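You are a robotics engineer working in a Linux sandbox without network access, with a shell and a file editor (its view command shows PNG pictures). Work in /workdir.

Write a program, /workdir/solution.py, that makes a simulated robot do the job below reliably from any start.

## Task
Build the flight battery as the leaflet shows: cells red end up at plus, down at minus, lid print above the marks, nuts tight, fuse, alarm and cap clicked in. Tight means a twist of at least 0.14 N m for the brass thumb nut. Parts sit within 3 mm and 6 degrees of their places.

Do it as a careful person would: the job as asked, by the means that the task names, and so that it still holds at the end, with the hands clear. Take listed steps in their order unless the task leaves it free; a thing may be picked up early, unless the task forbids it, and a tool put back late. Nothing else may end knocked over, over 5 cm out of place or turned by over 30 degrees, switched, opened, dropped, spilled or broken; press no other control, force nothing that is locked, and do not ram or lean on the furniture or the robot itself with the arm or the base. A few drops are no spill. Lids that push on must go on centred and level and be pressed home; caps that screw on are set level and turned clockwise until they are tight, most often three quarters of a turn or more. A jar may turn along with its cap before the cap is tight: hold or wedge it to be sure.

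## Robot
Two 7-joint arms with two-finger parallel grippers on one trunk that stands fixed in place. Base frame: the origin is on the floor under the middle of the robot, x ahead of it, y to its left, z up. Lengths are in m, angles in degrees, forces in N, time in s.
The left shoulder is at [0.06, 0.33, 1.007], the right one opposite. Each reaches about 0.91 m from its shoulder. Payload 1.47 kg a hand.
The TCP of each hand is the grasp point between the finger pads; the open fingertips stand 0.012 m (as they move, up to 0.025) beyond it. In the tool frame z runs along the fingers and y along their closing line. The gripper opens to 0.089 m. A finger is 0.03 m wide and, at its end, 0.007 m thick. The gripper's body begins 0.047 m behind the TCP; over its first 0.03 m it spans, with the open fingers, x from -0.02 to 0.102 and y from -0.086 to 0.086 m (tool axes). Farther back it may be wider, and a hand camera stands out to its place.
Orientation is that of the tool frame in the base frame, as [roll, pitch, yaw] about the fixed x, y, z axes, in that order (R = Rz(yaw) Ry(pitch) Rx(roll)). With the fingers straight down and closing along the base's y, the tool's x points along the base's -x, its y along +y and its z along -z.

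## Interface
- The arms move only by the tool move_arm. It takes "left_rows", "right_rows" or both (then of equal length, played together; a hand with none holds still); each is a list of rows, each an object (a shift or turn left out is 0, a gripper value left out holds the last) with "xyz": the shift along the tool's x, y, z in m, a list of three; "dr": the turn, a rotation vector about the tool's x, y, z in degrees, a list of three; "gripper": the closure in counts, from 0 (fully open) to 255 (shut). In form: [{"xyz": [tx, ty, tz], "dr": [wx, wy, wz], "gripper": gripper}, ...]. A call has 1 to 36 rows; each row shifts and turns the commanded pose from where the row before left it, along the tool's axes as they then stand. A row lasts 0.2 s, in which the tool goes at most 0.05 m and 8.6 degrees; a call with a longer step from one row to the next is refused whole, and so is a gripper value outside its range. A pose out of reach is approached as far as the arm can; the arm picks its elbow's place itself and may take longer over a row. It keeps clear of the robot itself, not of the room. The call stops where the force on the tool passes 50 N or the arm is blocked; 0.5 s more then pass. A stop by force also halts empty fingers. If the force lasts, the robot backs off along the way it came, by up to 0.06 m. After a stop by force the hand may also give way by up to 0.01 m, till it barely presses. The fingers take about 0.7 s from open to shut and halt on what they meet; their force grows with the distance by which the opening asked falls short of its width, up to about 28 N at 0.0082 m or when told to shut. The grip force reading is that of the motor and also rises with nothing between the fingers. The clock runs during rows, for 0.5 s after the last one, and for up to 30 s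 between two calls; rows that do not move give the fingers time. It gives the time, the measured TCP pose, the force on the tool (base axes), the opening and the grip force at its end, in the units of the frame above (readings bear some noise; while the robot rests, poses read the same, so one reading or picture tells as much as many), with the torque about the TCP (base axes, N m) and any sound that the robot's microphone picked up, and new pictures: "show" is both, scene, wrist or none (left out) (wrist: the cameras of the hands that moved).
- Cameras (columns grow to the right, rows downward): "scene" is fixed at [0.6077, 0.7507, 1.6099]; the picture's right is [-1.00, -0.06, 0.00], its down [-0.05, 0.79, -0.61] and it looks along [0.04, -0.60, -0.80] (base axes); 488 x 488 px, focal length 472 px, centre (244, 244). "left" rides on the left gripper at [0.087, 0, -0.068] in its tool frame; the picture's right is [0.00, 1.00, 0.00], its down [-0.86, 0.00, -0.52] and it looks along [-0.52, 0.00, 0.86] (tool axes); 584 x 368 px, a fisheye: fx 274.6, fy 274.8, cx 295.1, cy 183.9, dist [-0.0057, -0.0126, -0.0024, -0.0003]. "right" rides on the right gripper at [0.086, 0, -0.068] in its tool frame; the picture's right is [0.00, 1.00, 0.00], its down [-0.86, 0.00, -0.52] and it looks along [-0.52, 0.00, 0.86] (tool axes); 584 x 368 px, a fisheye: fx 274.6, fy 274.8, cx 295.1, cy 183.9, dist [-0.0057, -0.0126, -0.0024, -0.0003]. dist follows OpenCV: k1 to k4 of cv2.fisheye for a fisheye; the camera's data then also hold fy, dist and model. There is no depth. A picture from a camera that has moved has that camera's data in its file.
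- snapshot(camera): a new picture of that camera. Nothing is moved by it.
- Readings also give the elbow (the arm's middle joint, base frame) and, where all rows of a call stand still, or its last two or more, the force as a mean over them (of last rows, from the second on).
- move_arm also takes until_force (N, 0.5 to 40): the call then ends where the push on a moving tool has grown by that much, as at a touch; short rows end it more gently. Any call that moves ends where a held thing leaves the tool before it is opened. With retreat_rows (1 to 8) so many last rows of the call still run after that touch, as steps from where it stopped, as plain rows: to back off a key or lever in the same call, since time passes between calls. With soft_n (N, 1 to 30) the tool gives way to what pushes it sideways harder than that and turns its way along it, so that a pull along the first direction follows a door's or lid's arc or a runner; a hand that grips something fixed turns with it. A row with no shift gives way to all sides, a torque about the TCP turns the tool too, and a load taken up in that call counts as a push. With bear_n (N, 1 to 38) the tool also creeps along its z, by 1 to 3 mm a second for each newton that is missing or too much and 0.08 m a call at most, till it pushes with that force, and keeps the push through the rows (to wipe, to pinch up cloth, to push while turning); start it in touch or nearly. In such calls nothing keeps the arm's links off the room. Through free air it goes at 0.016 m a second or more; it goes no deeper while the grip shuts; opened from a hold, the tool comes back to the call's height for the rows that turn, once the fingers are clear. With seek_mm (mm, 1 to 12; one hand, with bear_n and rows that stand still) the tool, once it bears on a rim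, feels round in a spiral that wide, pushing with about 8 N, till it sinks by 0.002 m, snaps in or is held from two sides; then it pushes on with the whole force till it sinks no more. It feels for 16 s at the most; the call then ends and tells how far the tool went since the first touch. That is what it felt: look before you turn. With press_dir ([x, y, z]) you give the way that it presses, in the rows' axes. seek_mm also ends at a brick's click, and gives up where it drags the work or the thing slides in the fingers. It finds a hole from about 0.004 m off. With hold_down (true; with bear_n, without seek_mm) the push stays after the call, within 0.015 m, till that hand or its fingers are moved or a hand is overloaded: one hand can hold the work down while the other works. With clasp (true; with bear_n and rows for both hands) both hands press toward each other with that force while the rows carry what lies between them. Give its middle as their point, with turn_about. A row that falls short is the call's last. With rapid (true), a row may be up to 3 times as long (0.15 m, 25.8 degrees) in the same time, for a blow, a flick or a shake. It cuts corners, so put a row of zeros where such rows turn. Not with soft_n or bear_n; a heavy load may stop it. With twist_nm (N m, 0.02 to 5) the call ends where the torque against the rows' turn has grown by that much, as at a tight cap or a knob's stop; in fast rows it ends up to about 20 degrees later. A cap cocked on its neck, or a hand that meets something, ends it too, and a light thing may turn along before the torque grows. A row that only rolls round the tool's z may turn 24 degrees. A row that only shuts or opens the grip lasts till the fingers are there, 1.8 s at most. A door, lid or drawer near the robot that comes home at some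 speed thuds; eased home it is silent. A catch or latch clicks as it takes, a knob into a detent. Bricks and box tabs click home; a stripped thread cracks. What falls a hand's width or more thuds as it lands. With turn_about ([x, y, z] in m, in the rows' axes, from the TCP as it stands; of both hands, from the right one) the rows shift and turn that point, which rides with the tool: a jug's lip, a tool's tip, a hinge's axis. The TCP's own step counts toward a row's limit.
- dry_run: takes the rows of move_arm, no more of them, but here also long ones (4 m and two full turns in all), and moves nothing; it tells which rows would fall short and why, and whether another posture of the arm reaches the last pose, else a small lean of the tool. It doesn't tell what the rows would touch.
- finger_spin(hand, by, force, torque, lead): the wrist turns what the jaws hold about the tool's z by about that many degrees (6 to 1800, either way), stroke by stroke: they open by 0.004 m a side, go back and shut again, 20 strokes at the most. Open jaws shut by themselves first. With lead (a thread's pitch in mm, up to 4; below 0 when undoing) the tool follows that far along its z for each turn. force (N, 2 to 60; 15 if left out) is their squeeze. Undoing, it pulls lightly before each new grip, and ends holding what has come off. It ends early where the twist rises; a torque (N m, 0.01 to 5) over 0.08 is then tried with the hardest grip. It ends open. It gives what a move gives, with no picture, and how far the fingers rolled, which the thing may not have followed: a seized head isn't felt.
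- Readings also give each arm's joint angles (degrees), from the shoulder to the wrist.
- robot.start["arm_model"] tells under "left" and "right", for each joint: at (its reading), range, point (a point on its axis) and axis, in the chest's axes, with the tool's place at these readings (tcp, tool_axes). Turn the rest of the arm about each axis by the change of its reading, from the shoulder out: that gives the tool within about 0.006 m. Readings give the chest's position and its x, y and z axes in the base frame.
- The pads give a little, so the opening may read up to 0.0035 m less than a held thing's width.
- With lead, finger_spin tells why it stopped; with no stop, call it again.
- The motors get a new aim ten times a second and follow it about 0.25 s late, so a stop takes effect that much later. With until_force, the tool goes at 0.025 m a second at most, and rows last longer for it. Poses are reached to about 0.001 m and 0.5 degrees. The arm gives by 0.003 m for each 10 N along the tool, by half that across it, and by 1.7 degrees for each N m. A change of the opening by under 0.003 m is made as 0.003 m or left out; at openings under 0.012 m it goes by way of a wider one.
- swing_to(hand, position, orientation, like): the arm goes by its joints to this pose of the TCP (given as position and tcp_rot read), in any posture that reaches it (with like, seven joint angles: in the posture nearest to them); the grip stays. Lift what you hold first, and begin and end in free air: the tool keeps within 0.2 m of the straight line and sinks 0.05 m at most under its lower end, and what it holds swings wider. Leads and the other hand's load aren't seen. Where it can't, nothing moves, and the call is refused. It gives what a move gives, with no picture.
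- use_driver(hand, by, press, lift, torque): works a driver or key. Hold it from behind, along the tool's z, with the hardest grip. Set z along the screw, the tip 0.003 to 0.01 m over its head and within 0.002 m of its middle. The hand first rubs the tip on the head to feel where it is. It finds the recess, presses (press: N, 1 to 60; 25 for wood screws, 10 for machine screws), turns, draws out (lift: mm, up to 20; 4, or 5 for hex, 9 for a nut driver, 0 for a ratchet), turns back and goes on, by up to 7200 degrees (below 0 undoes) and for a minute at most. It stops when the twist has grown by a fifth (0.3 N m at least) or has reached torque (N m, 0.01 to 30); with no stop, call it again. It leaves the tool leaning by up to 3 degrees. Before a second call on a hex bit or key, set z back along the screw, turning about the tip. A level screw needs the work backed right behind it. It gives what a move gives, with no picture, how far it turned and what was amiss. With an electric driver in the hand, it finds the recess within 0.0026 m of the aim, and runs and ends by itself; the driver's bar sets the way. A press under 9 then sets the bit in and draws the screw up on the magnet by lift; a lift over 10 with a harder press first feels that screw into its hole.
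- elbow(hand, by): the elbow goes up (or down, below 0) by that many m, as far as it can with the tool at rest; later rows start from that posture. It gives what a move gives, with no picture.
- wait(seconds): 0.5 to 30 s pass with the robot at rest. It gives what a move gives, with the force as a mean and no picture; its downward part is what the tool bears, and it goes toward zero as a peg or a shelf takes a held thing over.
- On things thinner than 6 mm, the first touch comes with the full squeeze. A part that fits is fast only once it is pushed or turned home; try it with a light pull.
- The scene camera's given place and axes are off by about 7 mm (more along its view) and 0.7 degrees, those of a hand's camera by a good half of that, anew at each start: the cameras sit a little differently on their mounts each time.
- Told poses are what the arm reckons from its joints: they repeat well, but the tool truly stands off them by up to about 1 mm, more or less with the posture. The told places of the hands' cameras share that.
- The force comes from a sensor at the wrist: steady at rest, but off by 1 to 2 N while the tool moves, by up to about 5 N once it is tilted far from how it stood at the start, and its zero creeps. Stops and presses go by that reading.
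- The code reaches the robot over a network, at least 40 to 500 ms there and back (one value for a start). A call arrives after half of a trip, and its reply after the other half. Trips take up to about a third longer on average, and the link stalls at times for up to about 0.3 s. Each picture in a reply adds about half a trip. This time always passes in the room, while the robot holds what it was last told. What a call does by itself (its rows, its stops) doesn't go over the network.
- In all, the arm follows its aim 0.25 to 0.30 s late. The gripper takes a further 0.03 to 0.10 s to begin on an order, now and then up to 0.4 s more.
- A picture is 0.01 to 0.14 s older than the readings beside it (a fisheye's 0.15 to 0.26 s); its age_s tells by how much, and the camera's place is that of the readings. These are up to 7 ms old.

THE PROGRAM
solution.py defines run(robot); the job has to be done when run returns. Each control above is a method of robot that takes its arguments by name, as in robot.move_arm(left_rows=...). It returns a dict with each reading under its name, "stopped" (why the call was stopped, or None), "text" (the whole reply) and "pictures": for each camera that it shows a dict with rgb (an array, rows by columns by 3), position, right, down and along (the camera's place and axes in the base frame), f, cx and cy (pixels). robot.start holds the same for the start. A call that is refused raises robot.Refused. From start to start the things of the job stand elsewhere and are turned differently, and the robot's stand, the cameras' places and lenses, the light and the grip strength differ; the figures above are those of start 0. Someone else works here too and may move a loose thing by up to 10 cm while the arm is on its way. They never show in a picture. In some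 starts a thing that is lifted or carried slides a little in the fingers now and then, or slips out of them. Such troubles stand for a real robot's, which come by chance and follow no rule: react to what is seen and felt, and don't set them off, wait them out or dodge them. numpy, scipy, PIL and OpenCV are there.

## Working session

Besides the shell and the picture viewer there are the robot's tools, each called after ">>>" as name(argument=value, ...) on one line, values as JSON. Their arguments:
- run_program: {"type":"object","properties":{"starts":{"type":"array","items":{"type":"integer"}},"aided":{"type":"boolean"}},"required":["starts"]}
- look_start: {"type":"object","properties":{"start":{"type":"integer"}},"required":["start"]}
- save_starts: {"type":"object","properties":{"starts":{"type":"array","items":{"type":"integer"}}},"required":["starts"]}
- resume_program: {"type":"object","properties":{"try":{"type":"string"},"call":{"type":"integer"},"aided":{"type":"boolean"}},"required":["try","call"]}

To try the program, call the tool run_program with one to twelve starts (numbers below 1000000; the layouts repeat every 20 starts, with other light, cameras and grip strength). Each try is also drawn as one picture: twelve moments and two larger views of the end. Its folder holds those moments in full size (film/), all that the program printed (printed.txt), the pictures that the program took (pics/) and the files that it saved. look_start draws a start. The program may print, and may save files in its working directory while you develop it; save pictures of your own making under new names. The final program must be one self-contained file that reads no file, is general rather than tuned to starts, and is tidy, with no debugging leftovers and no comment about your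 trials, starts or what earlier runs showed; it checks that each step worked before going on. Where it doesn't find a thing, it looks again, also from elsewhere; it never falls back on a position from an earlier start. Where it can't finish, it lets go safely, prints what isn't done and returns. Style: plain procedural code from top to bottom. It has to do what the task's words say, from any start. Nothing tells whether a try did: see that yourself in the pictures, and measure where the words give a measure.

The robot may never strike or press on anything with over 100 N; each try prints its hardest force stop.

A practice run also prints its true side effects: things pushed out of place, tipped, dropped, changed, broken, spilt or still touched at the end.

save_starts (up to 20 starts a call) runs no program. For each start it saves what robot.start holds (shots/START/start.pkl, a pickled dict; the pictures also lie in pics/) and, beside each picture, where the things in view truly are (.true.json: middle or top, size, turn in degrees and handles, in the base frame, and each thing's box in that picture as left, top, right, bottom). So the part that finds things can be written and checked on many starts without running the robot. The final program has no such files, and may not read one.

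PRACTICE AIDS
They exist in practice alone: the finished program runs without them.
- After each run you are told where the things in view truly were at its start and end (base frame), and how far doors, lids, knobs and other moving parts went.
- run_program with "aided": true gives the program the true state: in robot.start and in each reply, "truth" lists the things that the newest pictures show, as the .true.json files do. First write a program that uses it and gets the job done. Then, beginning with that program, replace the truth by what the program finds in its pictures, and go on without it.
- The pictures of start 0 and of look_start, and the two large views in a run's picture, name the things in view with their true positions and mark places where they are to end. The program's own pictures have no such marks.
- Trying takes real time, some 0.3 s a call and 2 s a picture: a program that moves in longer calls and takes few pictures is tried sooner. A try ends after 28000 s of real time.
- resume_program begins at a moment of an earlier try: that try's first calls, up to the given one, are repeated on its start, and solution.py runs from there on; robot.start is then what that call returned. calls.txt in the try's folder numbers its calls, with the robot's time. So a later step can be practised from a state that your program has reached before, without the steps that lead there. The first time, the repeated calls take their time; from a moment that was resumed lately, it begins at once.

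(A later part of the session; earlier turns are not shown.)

View /workdir/dev/a.png

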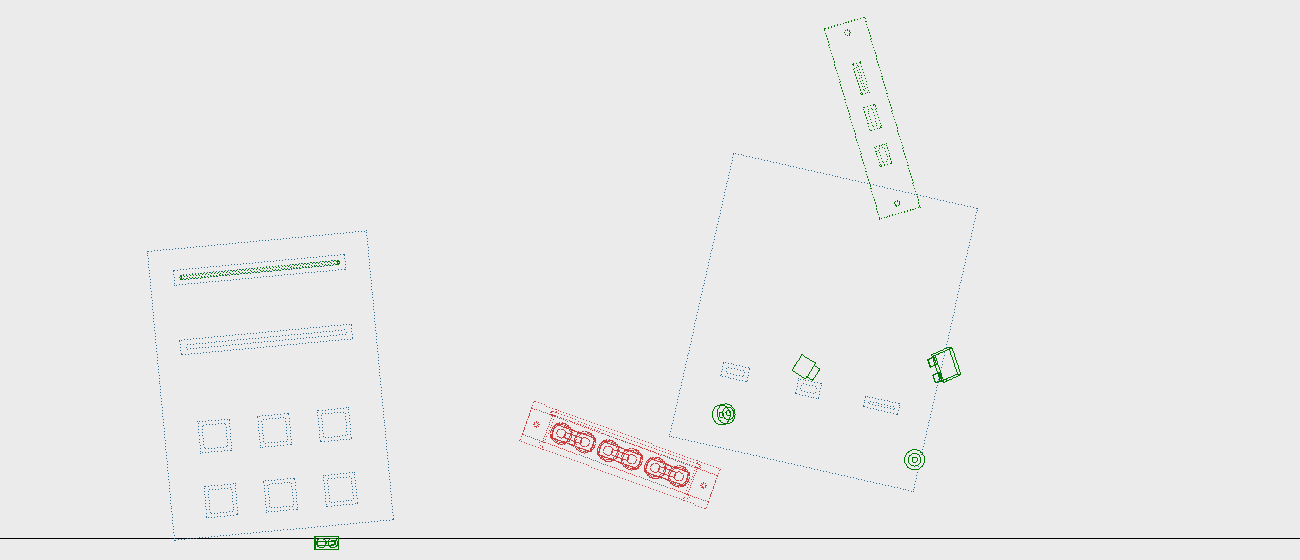

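```bash
cd /workdir; ls dev dev/src; wc -l dev/src/*
```

```text
dev:
__pycache__
a.png
att.py
att2.py
att3.py
b.png
b.sh
brief.sh
build.sh
c.png
c.sh
cache
cal6.pkl
colours.pkl
d.png
d1.py
d2.py
d3.py
d4.py
dbg.py
dims.py
drop.sh
drops.py
e1.py
ed.py
f0.txt
f0_old.txt
f1.txt
fake.py
fcal.pkl
finger.py
fitdims.py
full.sh
k.sh
kin.py
lib.py
off.py
plan_view.py
prog.py
res.sh
res2.sh
sb.sh
sheet.py
sheet0.png
sheet1.png
sheet2.png
sheet3.png
sheet4.png
show.py
src
src_020
src_021
src_025
src_028
src_033
src_038
sw.py
t1.py
t10.py
t11.py
t12.py
t13.py
t14.py
t15.py
t16.py
t17.py
t18.py
t19.py
t2.py
t20.py
t21.py
t22.py
t23.py
t24.py
t25.py
t26.py
t27.py
t28.py
t29.py
t3.py
t30.py
t31.py
t32.py
t33.py
t34.py
t35.py
t36.py
t37.py
t38.py
t39.py
t4.py
t40.py
t41.py
t42.py
t43.py
t44.py
t45.py
t46.py
t47.py
t48.py
t49.py
t5.py
t50.py
t51.py
t52.py
t53.py
t54.py
t55.py
t56.py
t57.py
t58.py
t59.py
t6.py
t60.py
t61.py
t62.py
t63.py
t64.py
t65.py
t66.py
t7.py
t8.py
t9.py
trace.txt
x1.py
x2.py
x3.py
x4.py
zb.py

dev/src:
a_geometry.py
b_shapes.py
c_vision.py
d_motion.py
e_grasps.py
f_handling.py
g_task.py
   250 dev/src/a_geometry.py
   149 dev/src/b_shapes.py
   532 dev/src/c_vision.py
   355 dev/src/d_motion.py
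   300 dev/src/e_grasps.py
   489 dev/src/f_handling.py
   513 dev/src/g_task.py
  2588 total
```

```bash
cd /workdir/dev; cat src/g_task.py
```

```text
# ---------------------------------------------------------------- the base

def read_marks(base, views):
    """Which wells are marked plus, from -x on, once the base's pose has the marks toward -y. None if unseen."""
    patch = np.moveaxis(np.mgrid[-7:7.1:1, -21:-20, 3:15.1:1], 0, -1).reshape(-1, 3) * MM
    for view, angle in product(views, (0, 180)):
        pose = base["pose"] @ frame(rotation=turn(Z, angle))
        points = carry(pose, patch + np.outer(WELLS, X)[:, None] * MM)
        eye, pixels = view["camera"][:3, 3], pixels_of(view, points)
        if (unit(eye - pose[:3, 3]) @ pose[:3, 1] < -0.35 and in_picture(view, pixels).all()
                and not blocked(eye, points.reshape(-1, 3), all_but(base) + view["hands"]).any()):
            red, green, _ = np.moveaxis(np.log(sample(view["rgb"], pixels) + 8.0), 2, 0)
            mark = green < np.median(green) - 0.2
            plus = ((red - green - np.median(red - green)) * mark).sum(1) > 0.14 * mark.sum(1)
            if (mark.mean(1) > 0.06).all() and 2 * plus.sum() == len(plus):
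                base["pose"] = pose
                return list(plus)
    return None


def find_marks(robot):
    """Looks at the base's long sides in turn until its marks are read, and begins the pack with it."""
    base, = require(of_kind("base"), "the base is not to be seen")
    spot = carry(base["pose"], 0.01 * Z)
    for side, hand in product(sorted((base["pose"][:3, 1], -base["pose"][:3, 1]), key=lambda side: side[0]), HANDS):
        marks = spot + 0.023 * side + np.outer(WELLS, base["pose"][:3, 0]) * MM
        park(robot, OTHER[hand])
        if take_viewpoint(robot, hand, viewpoints(hand, spot, 0.18, lambda sights: -8 * sights @ unit(side + 0.7 * Z),
                                                  marks, things)):
            views = pictures(robot, hand)
            require(is_there([base], views, PACK_DOUBT, 0.42), "the base is not where it was")
            if plus := read_marks(base, views):
                base["fitted"] = None
                return plus
    raise Setback("the base's marks are not to be seen")


def site_for(base, movable):
    """The best pose for the base, crosswise in front of the robot where both hands reach all of it,
    and those of the movable parts that lie in the way there. None if there is no room."""
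    places = resting_places(base, [turn(Z, yaw) for yaw in range(50, 131, 10)],
                            list(product(np.arange(0.565, 0.63, 0.015), np.arange(-0.09, 0.091, 0.015))),
                            0.008, all_but(base, *movable))
    best, site = np.inf, None
    for pose, room in places:
        cost = np.linalg.norm(pose[:2, 3] - (0.61, 0)) + 0.08 * abs(pose[0, 0]) - min(room, 0.04)
        if cost < best:
            rooms = [gap(base["shape"], pose, cloud_of([thing]), 0.05) for thing in movable]
            cost += sum(0.06 if room < 0.028 else 0.05 - room for room in rooms)
            if cost < best:
                best, site = cost, (pose, [thing for thing, room in zip(movable, rooms) if room < 0.028])
    return site


def bring_base_near(robot):
    """Clears a site for the base and sets it there. Without a site it stays where it is."""
    base, = require(of_kind("base"), "the base is not to be seen")
    small = [thing for thing in things if is_small(thing)]
    if site := site_for(base, small) or site_for(base, small + of_kind("grid") + of_kind("lid")):
        pose, in_the_way = site
        for thing in in_the_way:
            views = inspect(robot, thing)
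            choices = staging_choices(thing, Z, pose[:3, 3], 0.17 if is_small(thing) else 0.24)
            transfer(robot, thing, views, plan_transfer(thing, *choices))
        views, goals = inspect(robot, base), np.array([pose, pose @ frame(rotation=turn(Z, 180))])
        transfer(robot, base, views, plan_transfer(base, goals, np.zeros(2)))
    inspect(robot, base)
    return True


# ---------------------------------------------------------------- the rack

def borne_by(rack):
    plate = rack["shape"]["blocks"][0]
    return [thing for thing in all_but(rack, *pack_parts())
            if (np.abs(carry(inverse(rack["pose"]), middle_of(thing))) < plate["half"])[:2].all()]


def slide_rack(robot, rack, cost_of, angle=0):
    homes.setdefault("rack", rack["pose"])
    require(slide(robot, rack, borne_by(rack), cost_of, angle), "the rack cannot be slid")


def draw_rack_near(robot, panel):
    """Slides the rack nearer if it holds this panel out of an upright hand's reach: a leaning hand would wedge
    the panel in its holder. Gives whether it did."""
    rack, = require(of_kind("rack"), "the rack is not to be seen")
    upright = [thing for thing in borne_by(rack) if thing["kind"] == "panel" and abs(thing["pose"][2, 2]) > 0.95]
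    if not any(thing is panel for thing in upright) or beyond_reach(middle_of(panel)) < 6 * MM:
        return False
    slide_rack(robot, rack, lambda shift: np.linalg.norm(shift) + sum(
        5 * beyond_reach(middle_of(thing) + shift) for thing in upright))
    return True


def put_rack_back(robot):
    """Gives whether the rack lies as it did, or nearly where something is in its way. If not, slides it there,
    or slides the pack out of that place."""
    rack, = require(of_kind("rack"), "the rack is not to be seen")
    home = homes.get("rack", rack["pose"])
    angle = twist_between(rack["pose"], home)[5] / DEGREE
    room = gap(rack["shape"], home, cloud_of(all_but(rack, *borne_by(rack))))
    if apart(rack["pose"], home) < (0.02 if room > 5 * MM else 0.04) and abs(angle) < 10:
        return True
    if gap(rack["shape"], home, cloud_of(pack_parts())) > 5 * MM or not make_room(robot, {**rack, "pose": home}):
        slide_rack(robot, rack, lambda shift: apart(shifted(rack["pose"], shift), home), np.clip(angle, -45, 45))
    return False


# ---------------------------------------------------------------- fitting

# How high over its seat a part is set right on its way in, in mm; the last is just over the rim that takes it.
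STATIONS = {"cell": (76, 17), "grid": (55,), "link": (10,), "panel": (54,), "lid": (30,), "nut": (18,),
            "fuse": (13,), "alarm": (11,), "cap": (12,)}
# How high over its seat a part stays until it is spun or pressed home.
PROUD = {"nut": 4 * MM, "fuse": 4.5 * MM, "alarm": 2 * MM, "cap": 2 * MM}
# How much higher than that it has surely passed the last rim, where that is more than 2.3 mm.
PAST_RIM = {"cell": 6 * MM, "panel": 7 * MM}
PITCH = 0.8 * MM
TIGHT = 0.2  # N m


def seat(kind, host, x, y, z, inverted=False):
    return {"kind": kind, "host": host, "pose": frame(np.array([x, y, z]) * MM, turn(Y, 180 * inverted))}


def seats_of(plus):
    """The parts' places in the leaflet's order, each on the part that takes it."""
    return [*[seat("cell", "base", x, 0, 6 if up else 76, not up) for x, up in zip(WELLS, plus)],
            seat("grid", "base", 0, 0, 71), *[seat("link", "grid", x, 0, 5) for x in WINDOWS],
            *[seat("panel", "base", 0, y, 7) for y in (-16.2, 16.2)], seat("lid", "base", 0, 0, 96),
            *[seat("nut", "lid", x, 0, 12) for x in (-STUD, STUD)],
            *[seat(plug, "lid", x, 0, 20) for plug, x in SOCKETS.items()]]


def over(place, local, height):
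    """The pose that high over a seat, for a part whose pose on its host is given."""
    return shifted(host_of(place)["pose"] @ local, height * Z)


def side_step(place):
    """Where a long part is held while it is set right, so that it does not hide the pack from its hand's camera."""
    across = host_of(place)["pose"][:3, 1]
    if place["kind"] == "panel":
        return across * place["pose"][1, 3]
    return across * np.sign(across[0]) * 0.04 * (place["kind"] in ("grid", "lid"))


def watch(robot, hand, place, local):
    """Brings the other hand's camera to where it sees the held part and its seat from the side."""
    thing, other = holding[hand]["thing"], OTHER[hand]
    height = STATIONS[thing["kind"]][-1] * MM
    marks = carry(over(place, local, height), thing["shape"]["skin"])
    if thing["kind"] != "panel":
        marks = marks[marks[:, 2] < marks[:, 2].min() + 0.012]
    marks = marks[::max(len(marks) // 30, 1)]
    spot, stand = marks.mean(0) + 0.01 * Z, tool_for(hand, over(place, local, height))
    working = [{**hand_thing(hand), "pose": shifted(stand, shift)} for shift in (side_step(place), 0 * Z, -height * Z)]
    own = unit(((stand @ CAMERA)[:3, 3] - spot) * (1, 1, 0))

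    def wish(sights):
        return 3 * np.abs(sights[:, 2] - 0.5) + 5 * (unit(sights * (1, 1, 0)) @ own) ** 2

    return take_viewpoint(robot, other, viewpoints(other, spot, 0.15 + 0.3 * thing["shape"]["radius"], wish, marks,
                                                   all_but(thing) + working[:1], working))


def follow_studs(views):
    """Moves the pack by what the tips of its studs show, in pictures that have just been measured."""
    before = of_kind("base")[0]["pose"]
    studs, views = new_thing("studs", before), [{**view, "camera": view["refined"]} for view in views]
    doubt, view_doubt = spread((0.7, 0.7, 0.1), 0.03), spread(0.02, 0.01)
    (good, count), = measure([[studs]], views, [doubt], [view_doubt] * len(views), (3, 2, 2))
    for thing in things:
        if "fitted" in thing and good > 0.4 * count:
            thing["pose"] = studs["pose"] @ inverse(before) @ thing["pose"]


def misfit(thing, goal):
    """How far aside of a goal the worst corner of a thing is."""
    return np.linalg.norm(corner_moves(thing, goal)[:, :2], axis=1).max()


def align(robot, hands, place, local, height):
    """Measures the held part against the pack, and moves it until it stands right at that height."""
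    hand, kind = hands[0], place["kind"]
    thing, grip = holding[hand]["thing"], holding[hand]["grip"]
    for again in range(4):
        goal = shifted(over(place, local, height), side_step(place))
        if again and misfit(thing, goal) < 1.5 * MM:
            break
        require(not move(robot, hand, tool_for(hand, goal), pace=8 * MM), "the hand met something")
        views = pictures(robot, *hands)
        shares = measure_held(hand, views, [pack_with(host_of(place))], [PACK_DOUBT])
        require(shares[0] > 0.3, f"the {kind} is not to be seen in the fingers")
        require(shares[1] > 0.4, "the pack is not where it was")
        if kind in ("grid", "lid", "nut"):
            follow_studs(views)
        room = hand_room(grip["width"] + 2 * MM, tool_for(hand, over(place, local, 0)), cloud_of(all_but(thing)))
        require(room > -MM, f"the {kind} has slid too far in the fingers")


def offer(robot, hand, place, local):
    """Carries the held part to the pack, high enough to miss it if it has been shifted, and then down to just
    over its seat. Gives the hands whose cameras watch it."""
    thing, heights = holding[hand]["thing"], np.array(STATIONS[place["kind"]]) * MM
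    for again in (False, True):
        goal = shifted(over(place, local, heights[0]), side_step(place))
        extra = max(0.14 - height_of(thing["shape"], goal), 0.02)
        behind = max(host_of(place)["pose"][0, 3] + 0.04 - goal[0, 3], 0) * X * (place["kind"] == "panel")
        stand = tool_for(hand, goal)
        require(any(travel(robot, hand, raised(hand, shifted(stand, shift), height))
                    for shift, height in ((behind, extra), (0, extra), (0, extra + 0.03), (0, 0.015))),
                "there is no clear way to the pack")
        if again or is_there(pack_with(), pictures(robot, hand), PACK_DOUBT):
            break
        find_pack(look_over_table(robot, 0))
    if behind.any():
        move(robot, hand, shifted(stand, (tool(hand)[2, 3] - stand[2, 3]) * Z))
    hands = (hand, OTHER[hand]) if watch(robot, hand, place, local) else (hand,)
    align(robot, hands, place, local, heights[0] + 0.012)
    if len(heights) > 1:
        move(robot, hand, tool_for(hand, over(place, local, heights[0])), pace=5 * MM)
        require(not move(robot, hand, tool_for(hand, over(place, local, heights[1])), pace=4 * MM, until_force=5),
                f"the {place['kind']} met something on its way in")
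    return hands


def height_over(thing, place):
    return thing["pose"][2, 3] - over(place, place["pose"], 0)[2, 3]


def has_snapped():
    return any("snap" in sound or "click" in sound for sound in sounds)


def press(robot, hand, home, limit_at):
    """Pushes a plug down, harder step by step, till it snaps in or the force is at its limit for that height. The arm
    bends aside under the load and would tip the pack, so each step gives way to that. Gives how high over its home
    the tool got."""
    aim = commanded(hand)
    unloaded = np.array(note(robot.wait(seconds=0.5))[hand + "_contact_force"])
    for _ in range(40):
        force, height = readings[hand + "_contact_force"] - unloaded, tool(hand)[2, 3] - home
        if has_snapped() or force[2] > limit_at(height) or height < -2.5 * MM:
            break
        aims[hand], aim = aim, shifted(aim, np.r_[0.25 * force[:2], -1.2] * MM)
        move(robot, hand, aim)
    aims[hand] = aim
    move(robot, hand, tool(hand), pace=3 * MM)
    return height


def push_in(robot, hands, place, local, home, rim):
    """Presses the held plug, gently while it may be on its socket's rim. Gives whether it has snapped in,
    or is at least felt and seen to stand in the socket."""
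    thing, inside = holding[hands[0]]["thing"], rim - 1.5 * MM
    left = press(robot, hands[0], home, lambda height: 9 if height > rim else 20 if height > inside else 26)
    if has_snapped() or left > inside:
        return has_snapped()
    measure_held(hands[0], pictures(robot, *hands), [pack_with(host_of(place))], [PACK_DOUBT])
    return misfit(thing, over(place, local, 0)) < 3 * MM and height_over(thing, place) < rim


def lower_in(robot, hands, place, local):
    """Lowers the held part into its place, trying a little aside where it meets a rim."""
    hand, kind = hands[0], place["kind"]
    height, rest = STATIONS[kind][-1] * MM, PROUD.get(kind, 0)
    rim = rest + PAST_RIM.get(kind, 2.3 * MM)
    steps = host_of(place)["pose"][:3, :3] * (1.35 if kind == "panel" else 0.45, 0.45, 0) * MM
    for attempt in range(14):
        if attempt % 2 == 0:
            align(robot, hands, place, local, height)
        aside = steps @ turn(Z, 137 * attempt) @ X * (max(attempt - 1, 0) / 2) ** 0.7
        stand = shifted(tool_for(hand, over(place, local, height)), aside)
        move(robot, hand, stand, pace=8 * MM)
        move(robot, hand, shifted(stand, (rest - height - 3 * MM) * Z), pace=max(MM, height / 33), until_force=4)
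        if (push_in(robot, hands, place, local, stand[2, 3] - height, rim) if kind in SOCKETS
                else height_over(holding[hand]["thing"], place) < rim):
            return
        move(robot, hand, stand, pace=4 * MM)
    raise Setback(f"the {kind} does not go in")


def sits(thing, place, views, doubts, proud=0.0):
    """Measures a part that has been let go. Gives whether it stands straight on its seat, or up to so much higher."""
    height = np.clip(height_over(thing, place), 0, proud)
    pack, middle = pack_with(host_of(place)), frame(thing["shape"]["middle"])
    thing["pose"] = over(place, place["pose"], height)
    (good, count), _ = measure([[thing], pack], views, [spread(1.5, 2), PACK_DOUBT], doubts[:len(views)], WIDE_REACHES)
    error = twist_between(over(place, place["pose"], 0) @ middle, thing["pose"] @ middle)
    return (good > 0.4 * count and np.linalg.norm(error[:2]) < 2.5 * MM and np.linalg.norm(error[3:]) < 6 * DEGREE
            and -2.5 * MM < height_over(thing, place) < proud + 2.3 * MM)


def seen_to_sit(robot, thing, place, proud=0.0):
    return sits(thing, place, close_views(robot, thing, 2), [spread(1, 0.3)] * 2, proud)


# ---------------------------------------------------------------- making fast

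def stand_over(robot, thing, place, height, opening):
    """Brings the handier arm upright over a part that stands in its place. Gives that hand, and the tool pose
    that has the fingertips so high over the part's lower end."""
    along = host_of(place)["pose"][:3, 0]
    heading, spot = np.degrees(np.arctan2(along[1], along[0])), thing["pose"][:3, 3] + (height + 0.07) * Z
    poses = [frame(spot, pointing(heading + angle, 0)) for angle in (0, 180)]
    options = [(strain(angles) + 3 * stretch(hand, pose), hand, pose) for hand, pose in product(HANDS, poses)
               if (angles := posture(hand, pose)) is not None]
    for _, hand, pose in sorted(options, key=lambda option: option[0]):
        park(robot, OTHER[hand])
        open_freely(robot, hand, 0.06)
        if travel(robot, hand, pose):
            proud = np.clip(height_over(thing, place), 0, PROUD[thing["kind"]])
            require(sits(thing, place, pictures(robot, hand), VIEW_DOUBTS, PROUD[thing["kind"]]),
                    f"the {thing['kind']} is not in its place")
            set_opening(robot, hand, opening)
            stand = frame(over(place, place["pose"], proud + height + tip_at(opening))[:3, 3], pose[:3, :3])
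            move(robot, hand, shifted(stand, 0.02 * Z), pace=0.01)
            return hand, stand
    raise Setback("there is no clear way to the pack")


def spin(robot, nut, place, degrees):
    """Spins a nut on its stud by so much at the most. Gives whether it came tight."""
    hand, stand = stand_over(robot, nut, place, 6 * MM, 0.036)
    reached, tight = feel_way(robot, hand, stand) < 2 * MM, False
    aims.pop(hand, None)
    while reached and degrees > 100 and not tight:
        reply = note(robot.finger_spin(hand=hand, by=min(degrees, 1080), force=15, torque=TIGHT, lead=PITCH / MM))
        degrees -= min(degrees, 1080)
        tight = "rose to the torque" in (reply["stopped"] or "")
    let_go(robot, hand, 0.036)
    require(reached, "the fingers do not get round the nut")
    return tight


def run_down(robot, nut, place):
    """Spins a nut nearly down to the lid, as one tight nut alone would lever the lid's other end up.
    Gives whether it went down."""
    for _ in range(3):
        if height_over(nut, place) > 1.8 * MM:
            spin(robot, nut, place, 360 * (min(height_over(nut, place), PROUD["nut"]) - 0.8 * MM) / PITCH)
            nut["pose"] = over(place, place["pose"], 1.5 * MM)
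            require(seen_to_sit(robot, nut, place, PROUD["nut"]), "the nut is not on its stud")
    return height_over(nut, place) < 2.5 * MM


def tighten_nuts(robot):
    one, other = of_kind("nut")
    for nut in (one, other, one):
        require(spin(robot, nut, nut["fitted"], 2160), "a nut does not come tight")
    return all(seen_to_sit(robot, nut, nut["fitted"]) for nut in (one, other))


def press_home(robot, plug, place):
    """Pushes a plug down with the shut fingertips. Gives whether it snapped in."""
    hand, stand = stand_over(robot, plug, place, plug["shape"]["edges"][0][:, 2].max(), 0)
    home = stand[2, 3] - np.clip(height_over(plug, place), 0, PROUD[plug["kind"]])
    move(robot, hand, stand, pace=1 * MM, until_force=4)
    press(robot, hand, home, lambda height: 36)
    rise(robot, hand, 0.04)
    return has_snapped()


def make_fast(robot, thing, place):
    """Spins or presses home what needs it, and takes the part into the pack."""
    kind = thing["kind"]
    if kind == "nut":
        thing["placed"] = run_down(robot, thing, place)
        require(thing["placed"], "the nut does not take the thread")
    elif kind in SOCKETS:
        thing["placed"] = has_snapped() or press_home(robot, thing, place)
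        require(thing["placed"], f"the {kind} does not click in")
        thing["pose"] = over(place, place["pose"], 0)
    thing["fitted"] = place
    return True


# ---------------------------------------------------------------- the job

def insert(robot, plan, place, local):
    """Fits the held part and looks whether it sits. One that slips out over its seat is looked for there first."""
    hand, kind = plan["hand"], place["kind"]
    thing = holding[hand]["thing"]
    try:
        hands = offer(robot, hand, place, local)
        lower_in(robot, hands, place, local)
    except Setback:
        if hand not in holding and misfit(thing, over(place, local, 0)) < 8 * MM:
            things.append({**thing, "pose": over(place, local, PROUD.get(kind, 0))})
        raise
    let_go(robot, hand, plan["release"])
    if not (kind in SOCKETS and has_snapped()):
        require(sits(thing, place, pictures(robot, *hands), VIEW_DOUBTS, PROUD.get(kind, 0)),
                f"the {kind} does not sit in its place")


def advance(robot, place):
    """Takes the handiest loose part for a seat and fits it, or sets it where a better grip can be had.
    Gives whether the seat is filled."""
    kind, up, host = place["kind"], place["pose"][2, :3], host_of(place)["pose"]
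    loose = require([thing for thing in of_kind(kind) if "fitted" not in thing], f"no loose {kind} is to be seen")
    thing = min(loose, key=lambda thing: angle_between(thing["pose"][2, :3], up) / 100 + middle_of(thing)[0]
                + 0.1 * thing.get("tries", 0) - 9 * over_pack(middle_of(thing)))
    thing["tries"], thing["up"], before = thing.get("tries", 0) + 1, up, thing["pose"]
    if thing.pop("placed", True) and sameness(kind, before, host @ place["pose"]) < 0.012:
        if seen_to_sit(robot, thing, place, PROUD.get(kind, 0)):
            return make_fast(robot, thing, place)
        thing["pose"] = before
    if kind == "panel" and draw_rack_near(robot, thing):
        return False
    views, goals = inspect(robot, thing), host @ place["pose"] @ symmetries(kind)
    way_in = side_step(place) + (STATIONS[kind][0] + 25) * MM * Z
    fallen = not is_small(thing) and (abs(thing["pose"][2, 2]) < 0.95 if kind == "panel" else thing["pose"][2, 2] < 0.7)
    plan = plan_transfer(thing, goals, np.zeros(len(goals)), way_in)
    staging, promising = (None, False) if plan or fallen else plan_staging(thing, up, goals, way_in)
    if plan:
        pick(robot, thing, plan, views)
    elif not promising and not is_small(thing) and (plans := plan_handover(thing, goals, way_in)):
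        hand_over(robot, thing, views, *plans)
        plan = plans[1]
    else:
        if staging:
            transfer(robot, thing, views, staging)
        elif not make_room(robot, thing):
            drag(robot, thing)
        thing["tries"] -= 2
        return False
    insert(robot, plan, place, inverse(host) @ plan["goal"])
    return make_fast(robot, thing, place)


def free_hands(robot):
    """Sets down what is held and withdraws both arms."""
    for hand in HANDS:
        if hand in holding:
            put_away(robot, hand)
    for hand in HANDS:
        if not is_parked(hand):
            travel(robot, hand, raised(hand, tool(hand), 0.05), False)
    for hand in HANDS * 2:
        park(robot, hand)


def persist(robot, step, *arguments):
    """Repeats a step until it gives its result. After a setback the hands are freed and the table is looked
    over again, each time from a little elsewhere."""
    trouble = None
    shunned.clear()
    for attempt in range(20):
        try:
            if trouble:
                free_hands(robot)
                take_stock(robot, 0.035 * (attempt % 3 - 1))
                trouble = None
            if result := step(robot, *arguments):
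                return result
        except (Setback, robot.Refused) as setback:
            trouble = setback
    raise Setback(trouble or "it does not get any further")


def get_bearings(robot):
    """Finds how the cameras sit, and then what lies on the table."""
    free_hands(robot)
    for hand in HANDS:
        require(hand in mounts or calibrate_camera(robot, hand), f"the {hand} camera does not show its fingers")
    for aside in (0, 0.035, -0.035):
        if any(len(of_kind(kind)) < count for kind, count in STOCK.items()):
            take_stock(robot, aside)
    return True


def check_plug(robot, plug):
    """Gives whether a plug is seen to be home still, if need be after another push."""
    if seen_to_sit(robot, plug, plug["fitted"]):
        return True
    sounds.clear()
    return press_home(robot, plug, plug["fitted"])


def build(robot, seats):
    for kind, places in groupby(seats, key=lambda place: place["kind"]):
        for place in places:
            persist(robot, advance, place)
        if kind == "panel":
            persist(robot, put_rack_back)
        elif kind == "nut":
            persist(robot, tighten_nuts)
    for kind in SOCKETS:
        persist(robot, check_plug, *of_kind(kind))
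    persist(robot, put_rack_back)


def run(robot):
    note(robot.start)
    try:
        persist(robot, get_bearings)
        persist(robot, bring_base_near)
        build(robot, seats_of(persist(robot, find_marks)))
    except Setback as setback:
        fitted = [thing["kind"] for thing in pack_parts()]
        missing = [f"{count - fitted.count(kind)} {kind}" for kind, count in STOCK.items()
                   if kind not in BOARDS and fitted.count(kind) < count]
        print(f"Not done: {setback}. Still to fit: {', '.join(missing) or 'nothing'}.")
    for _ in range(2):
        try:
            return free_hands(robot)
        except Setback:
            for hand in list(holding):
                feel_way(robot, hand, shifted(tool(hand), -0.2 * Z), 3)
                let_go(robot, hand, min(readings[hand + "_gripper_width"] + 0.012, OPEN))
```

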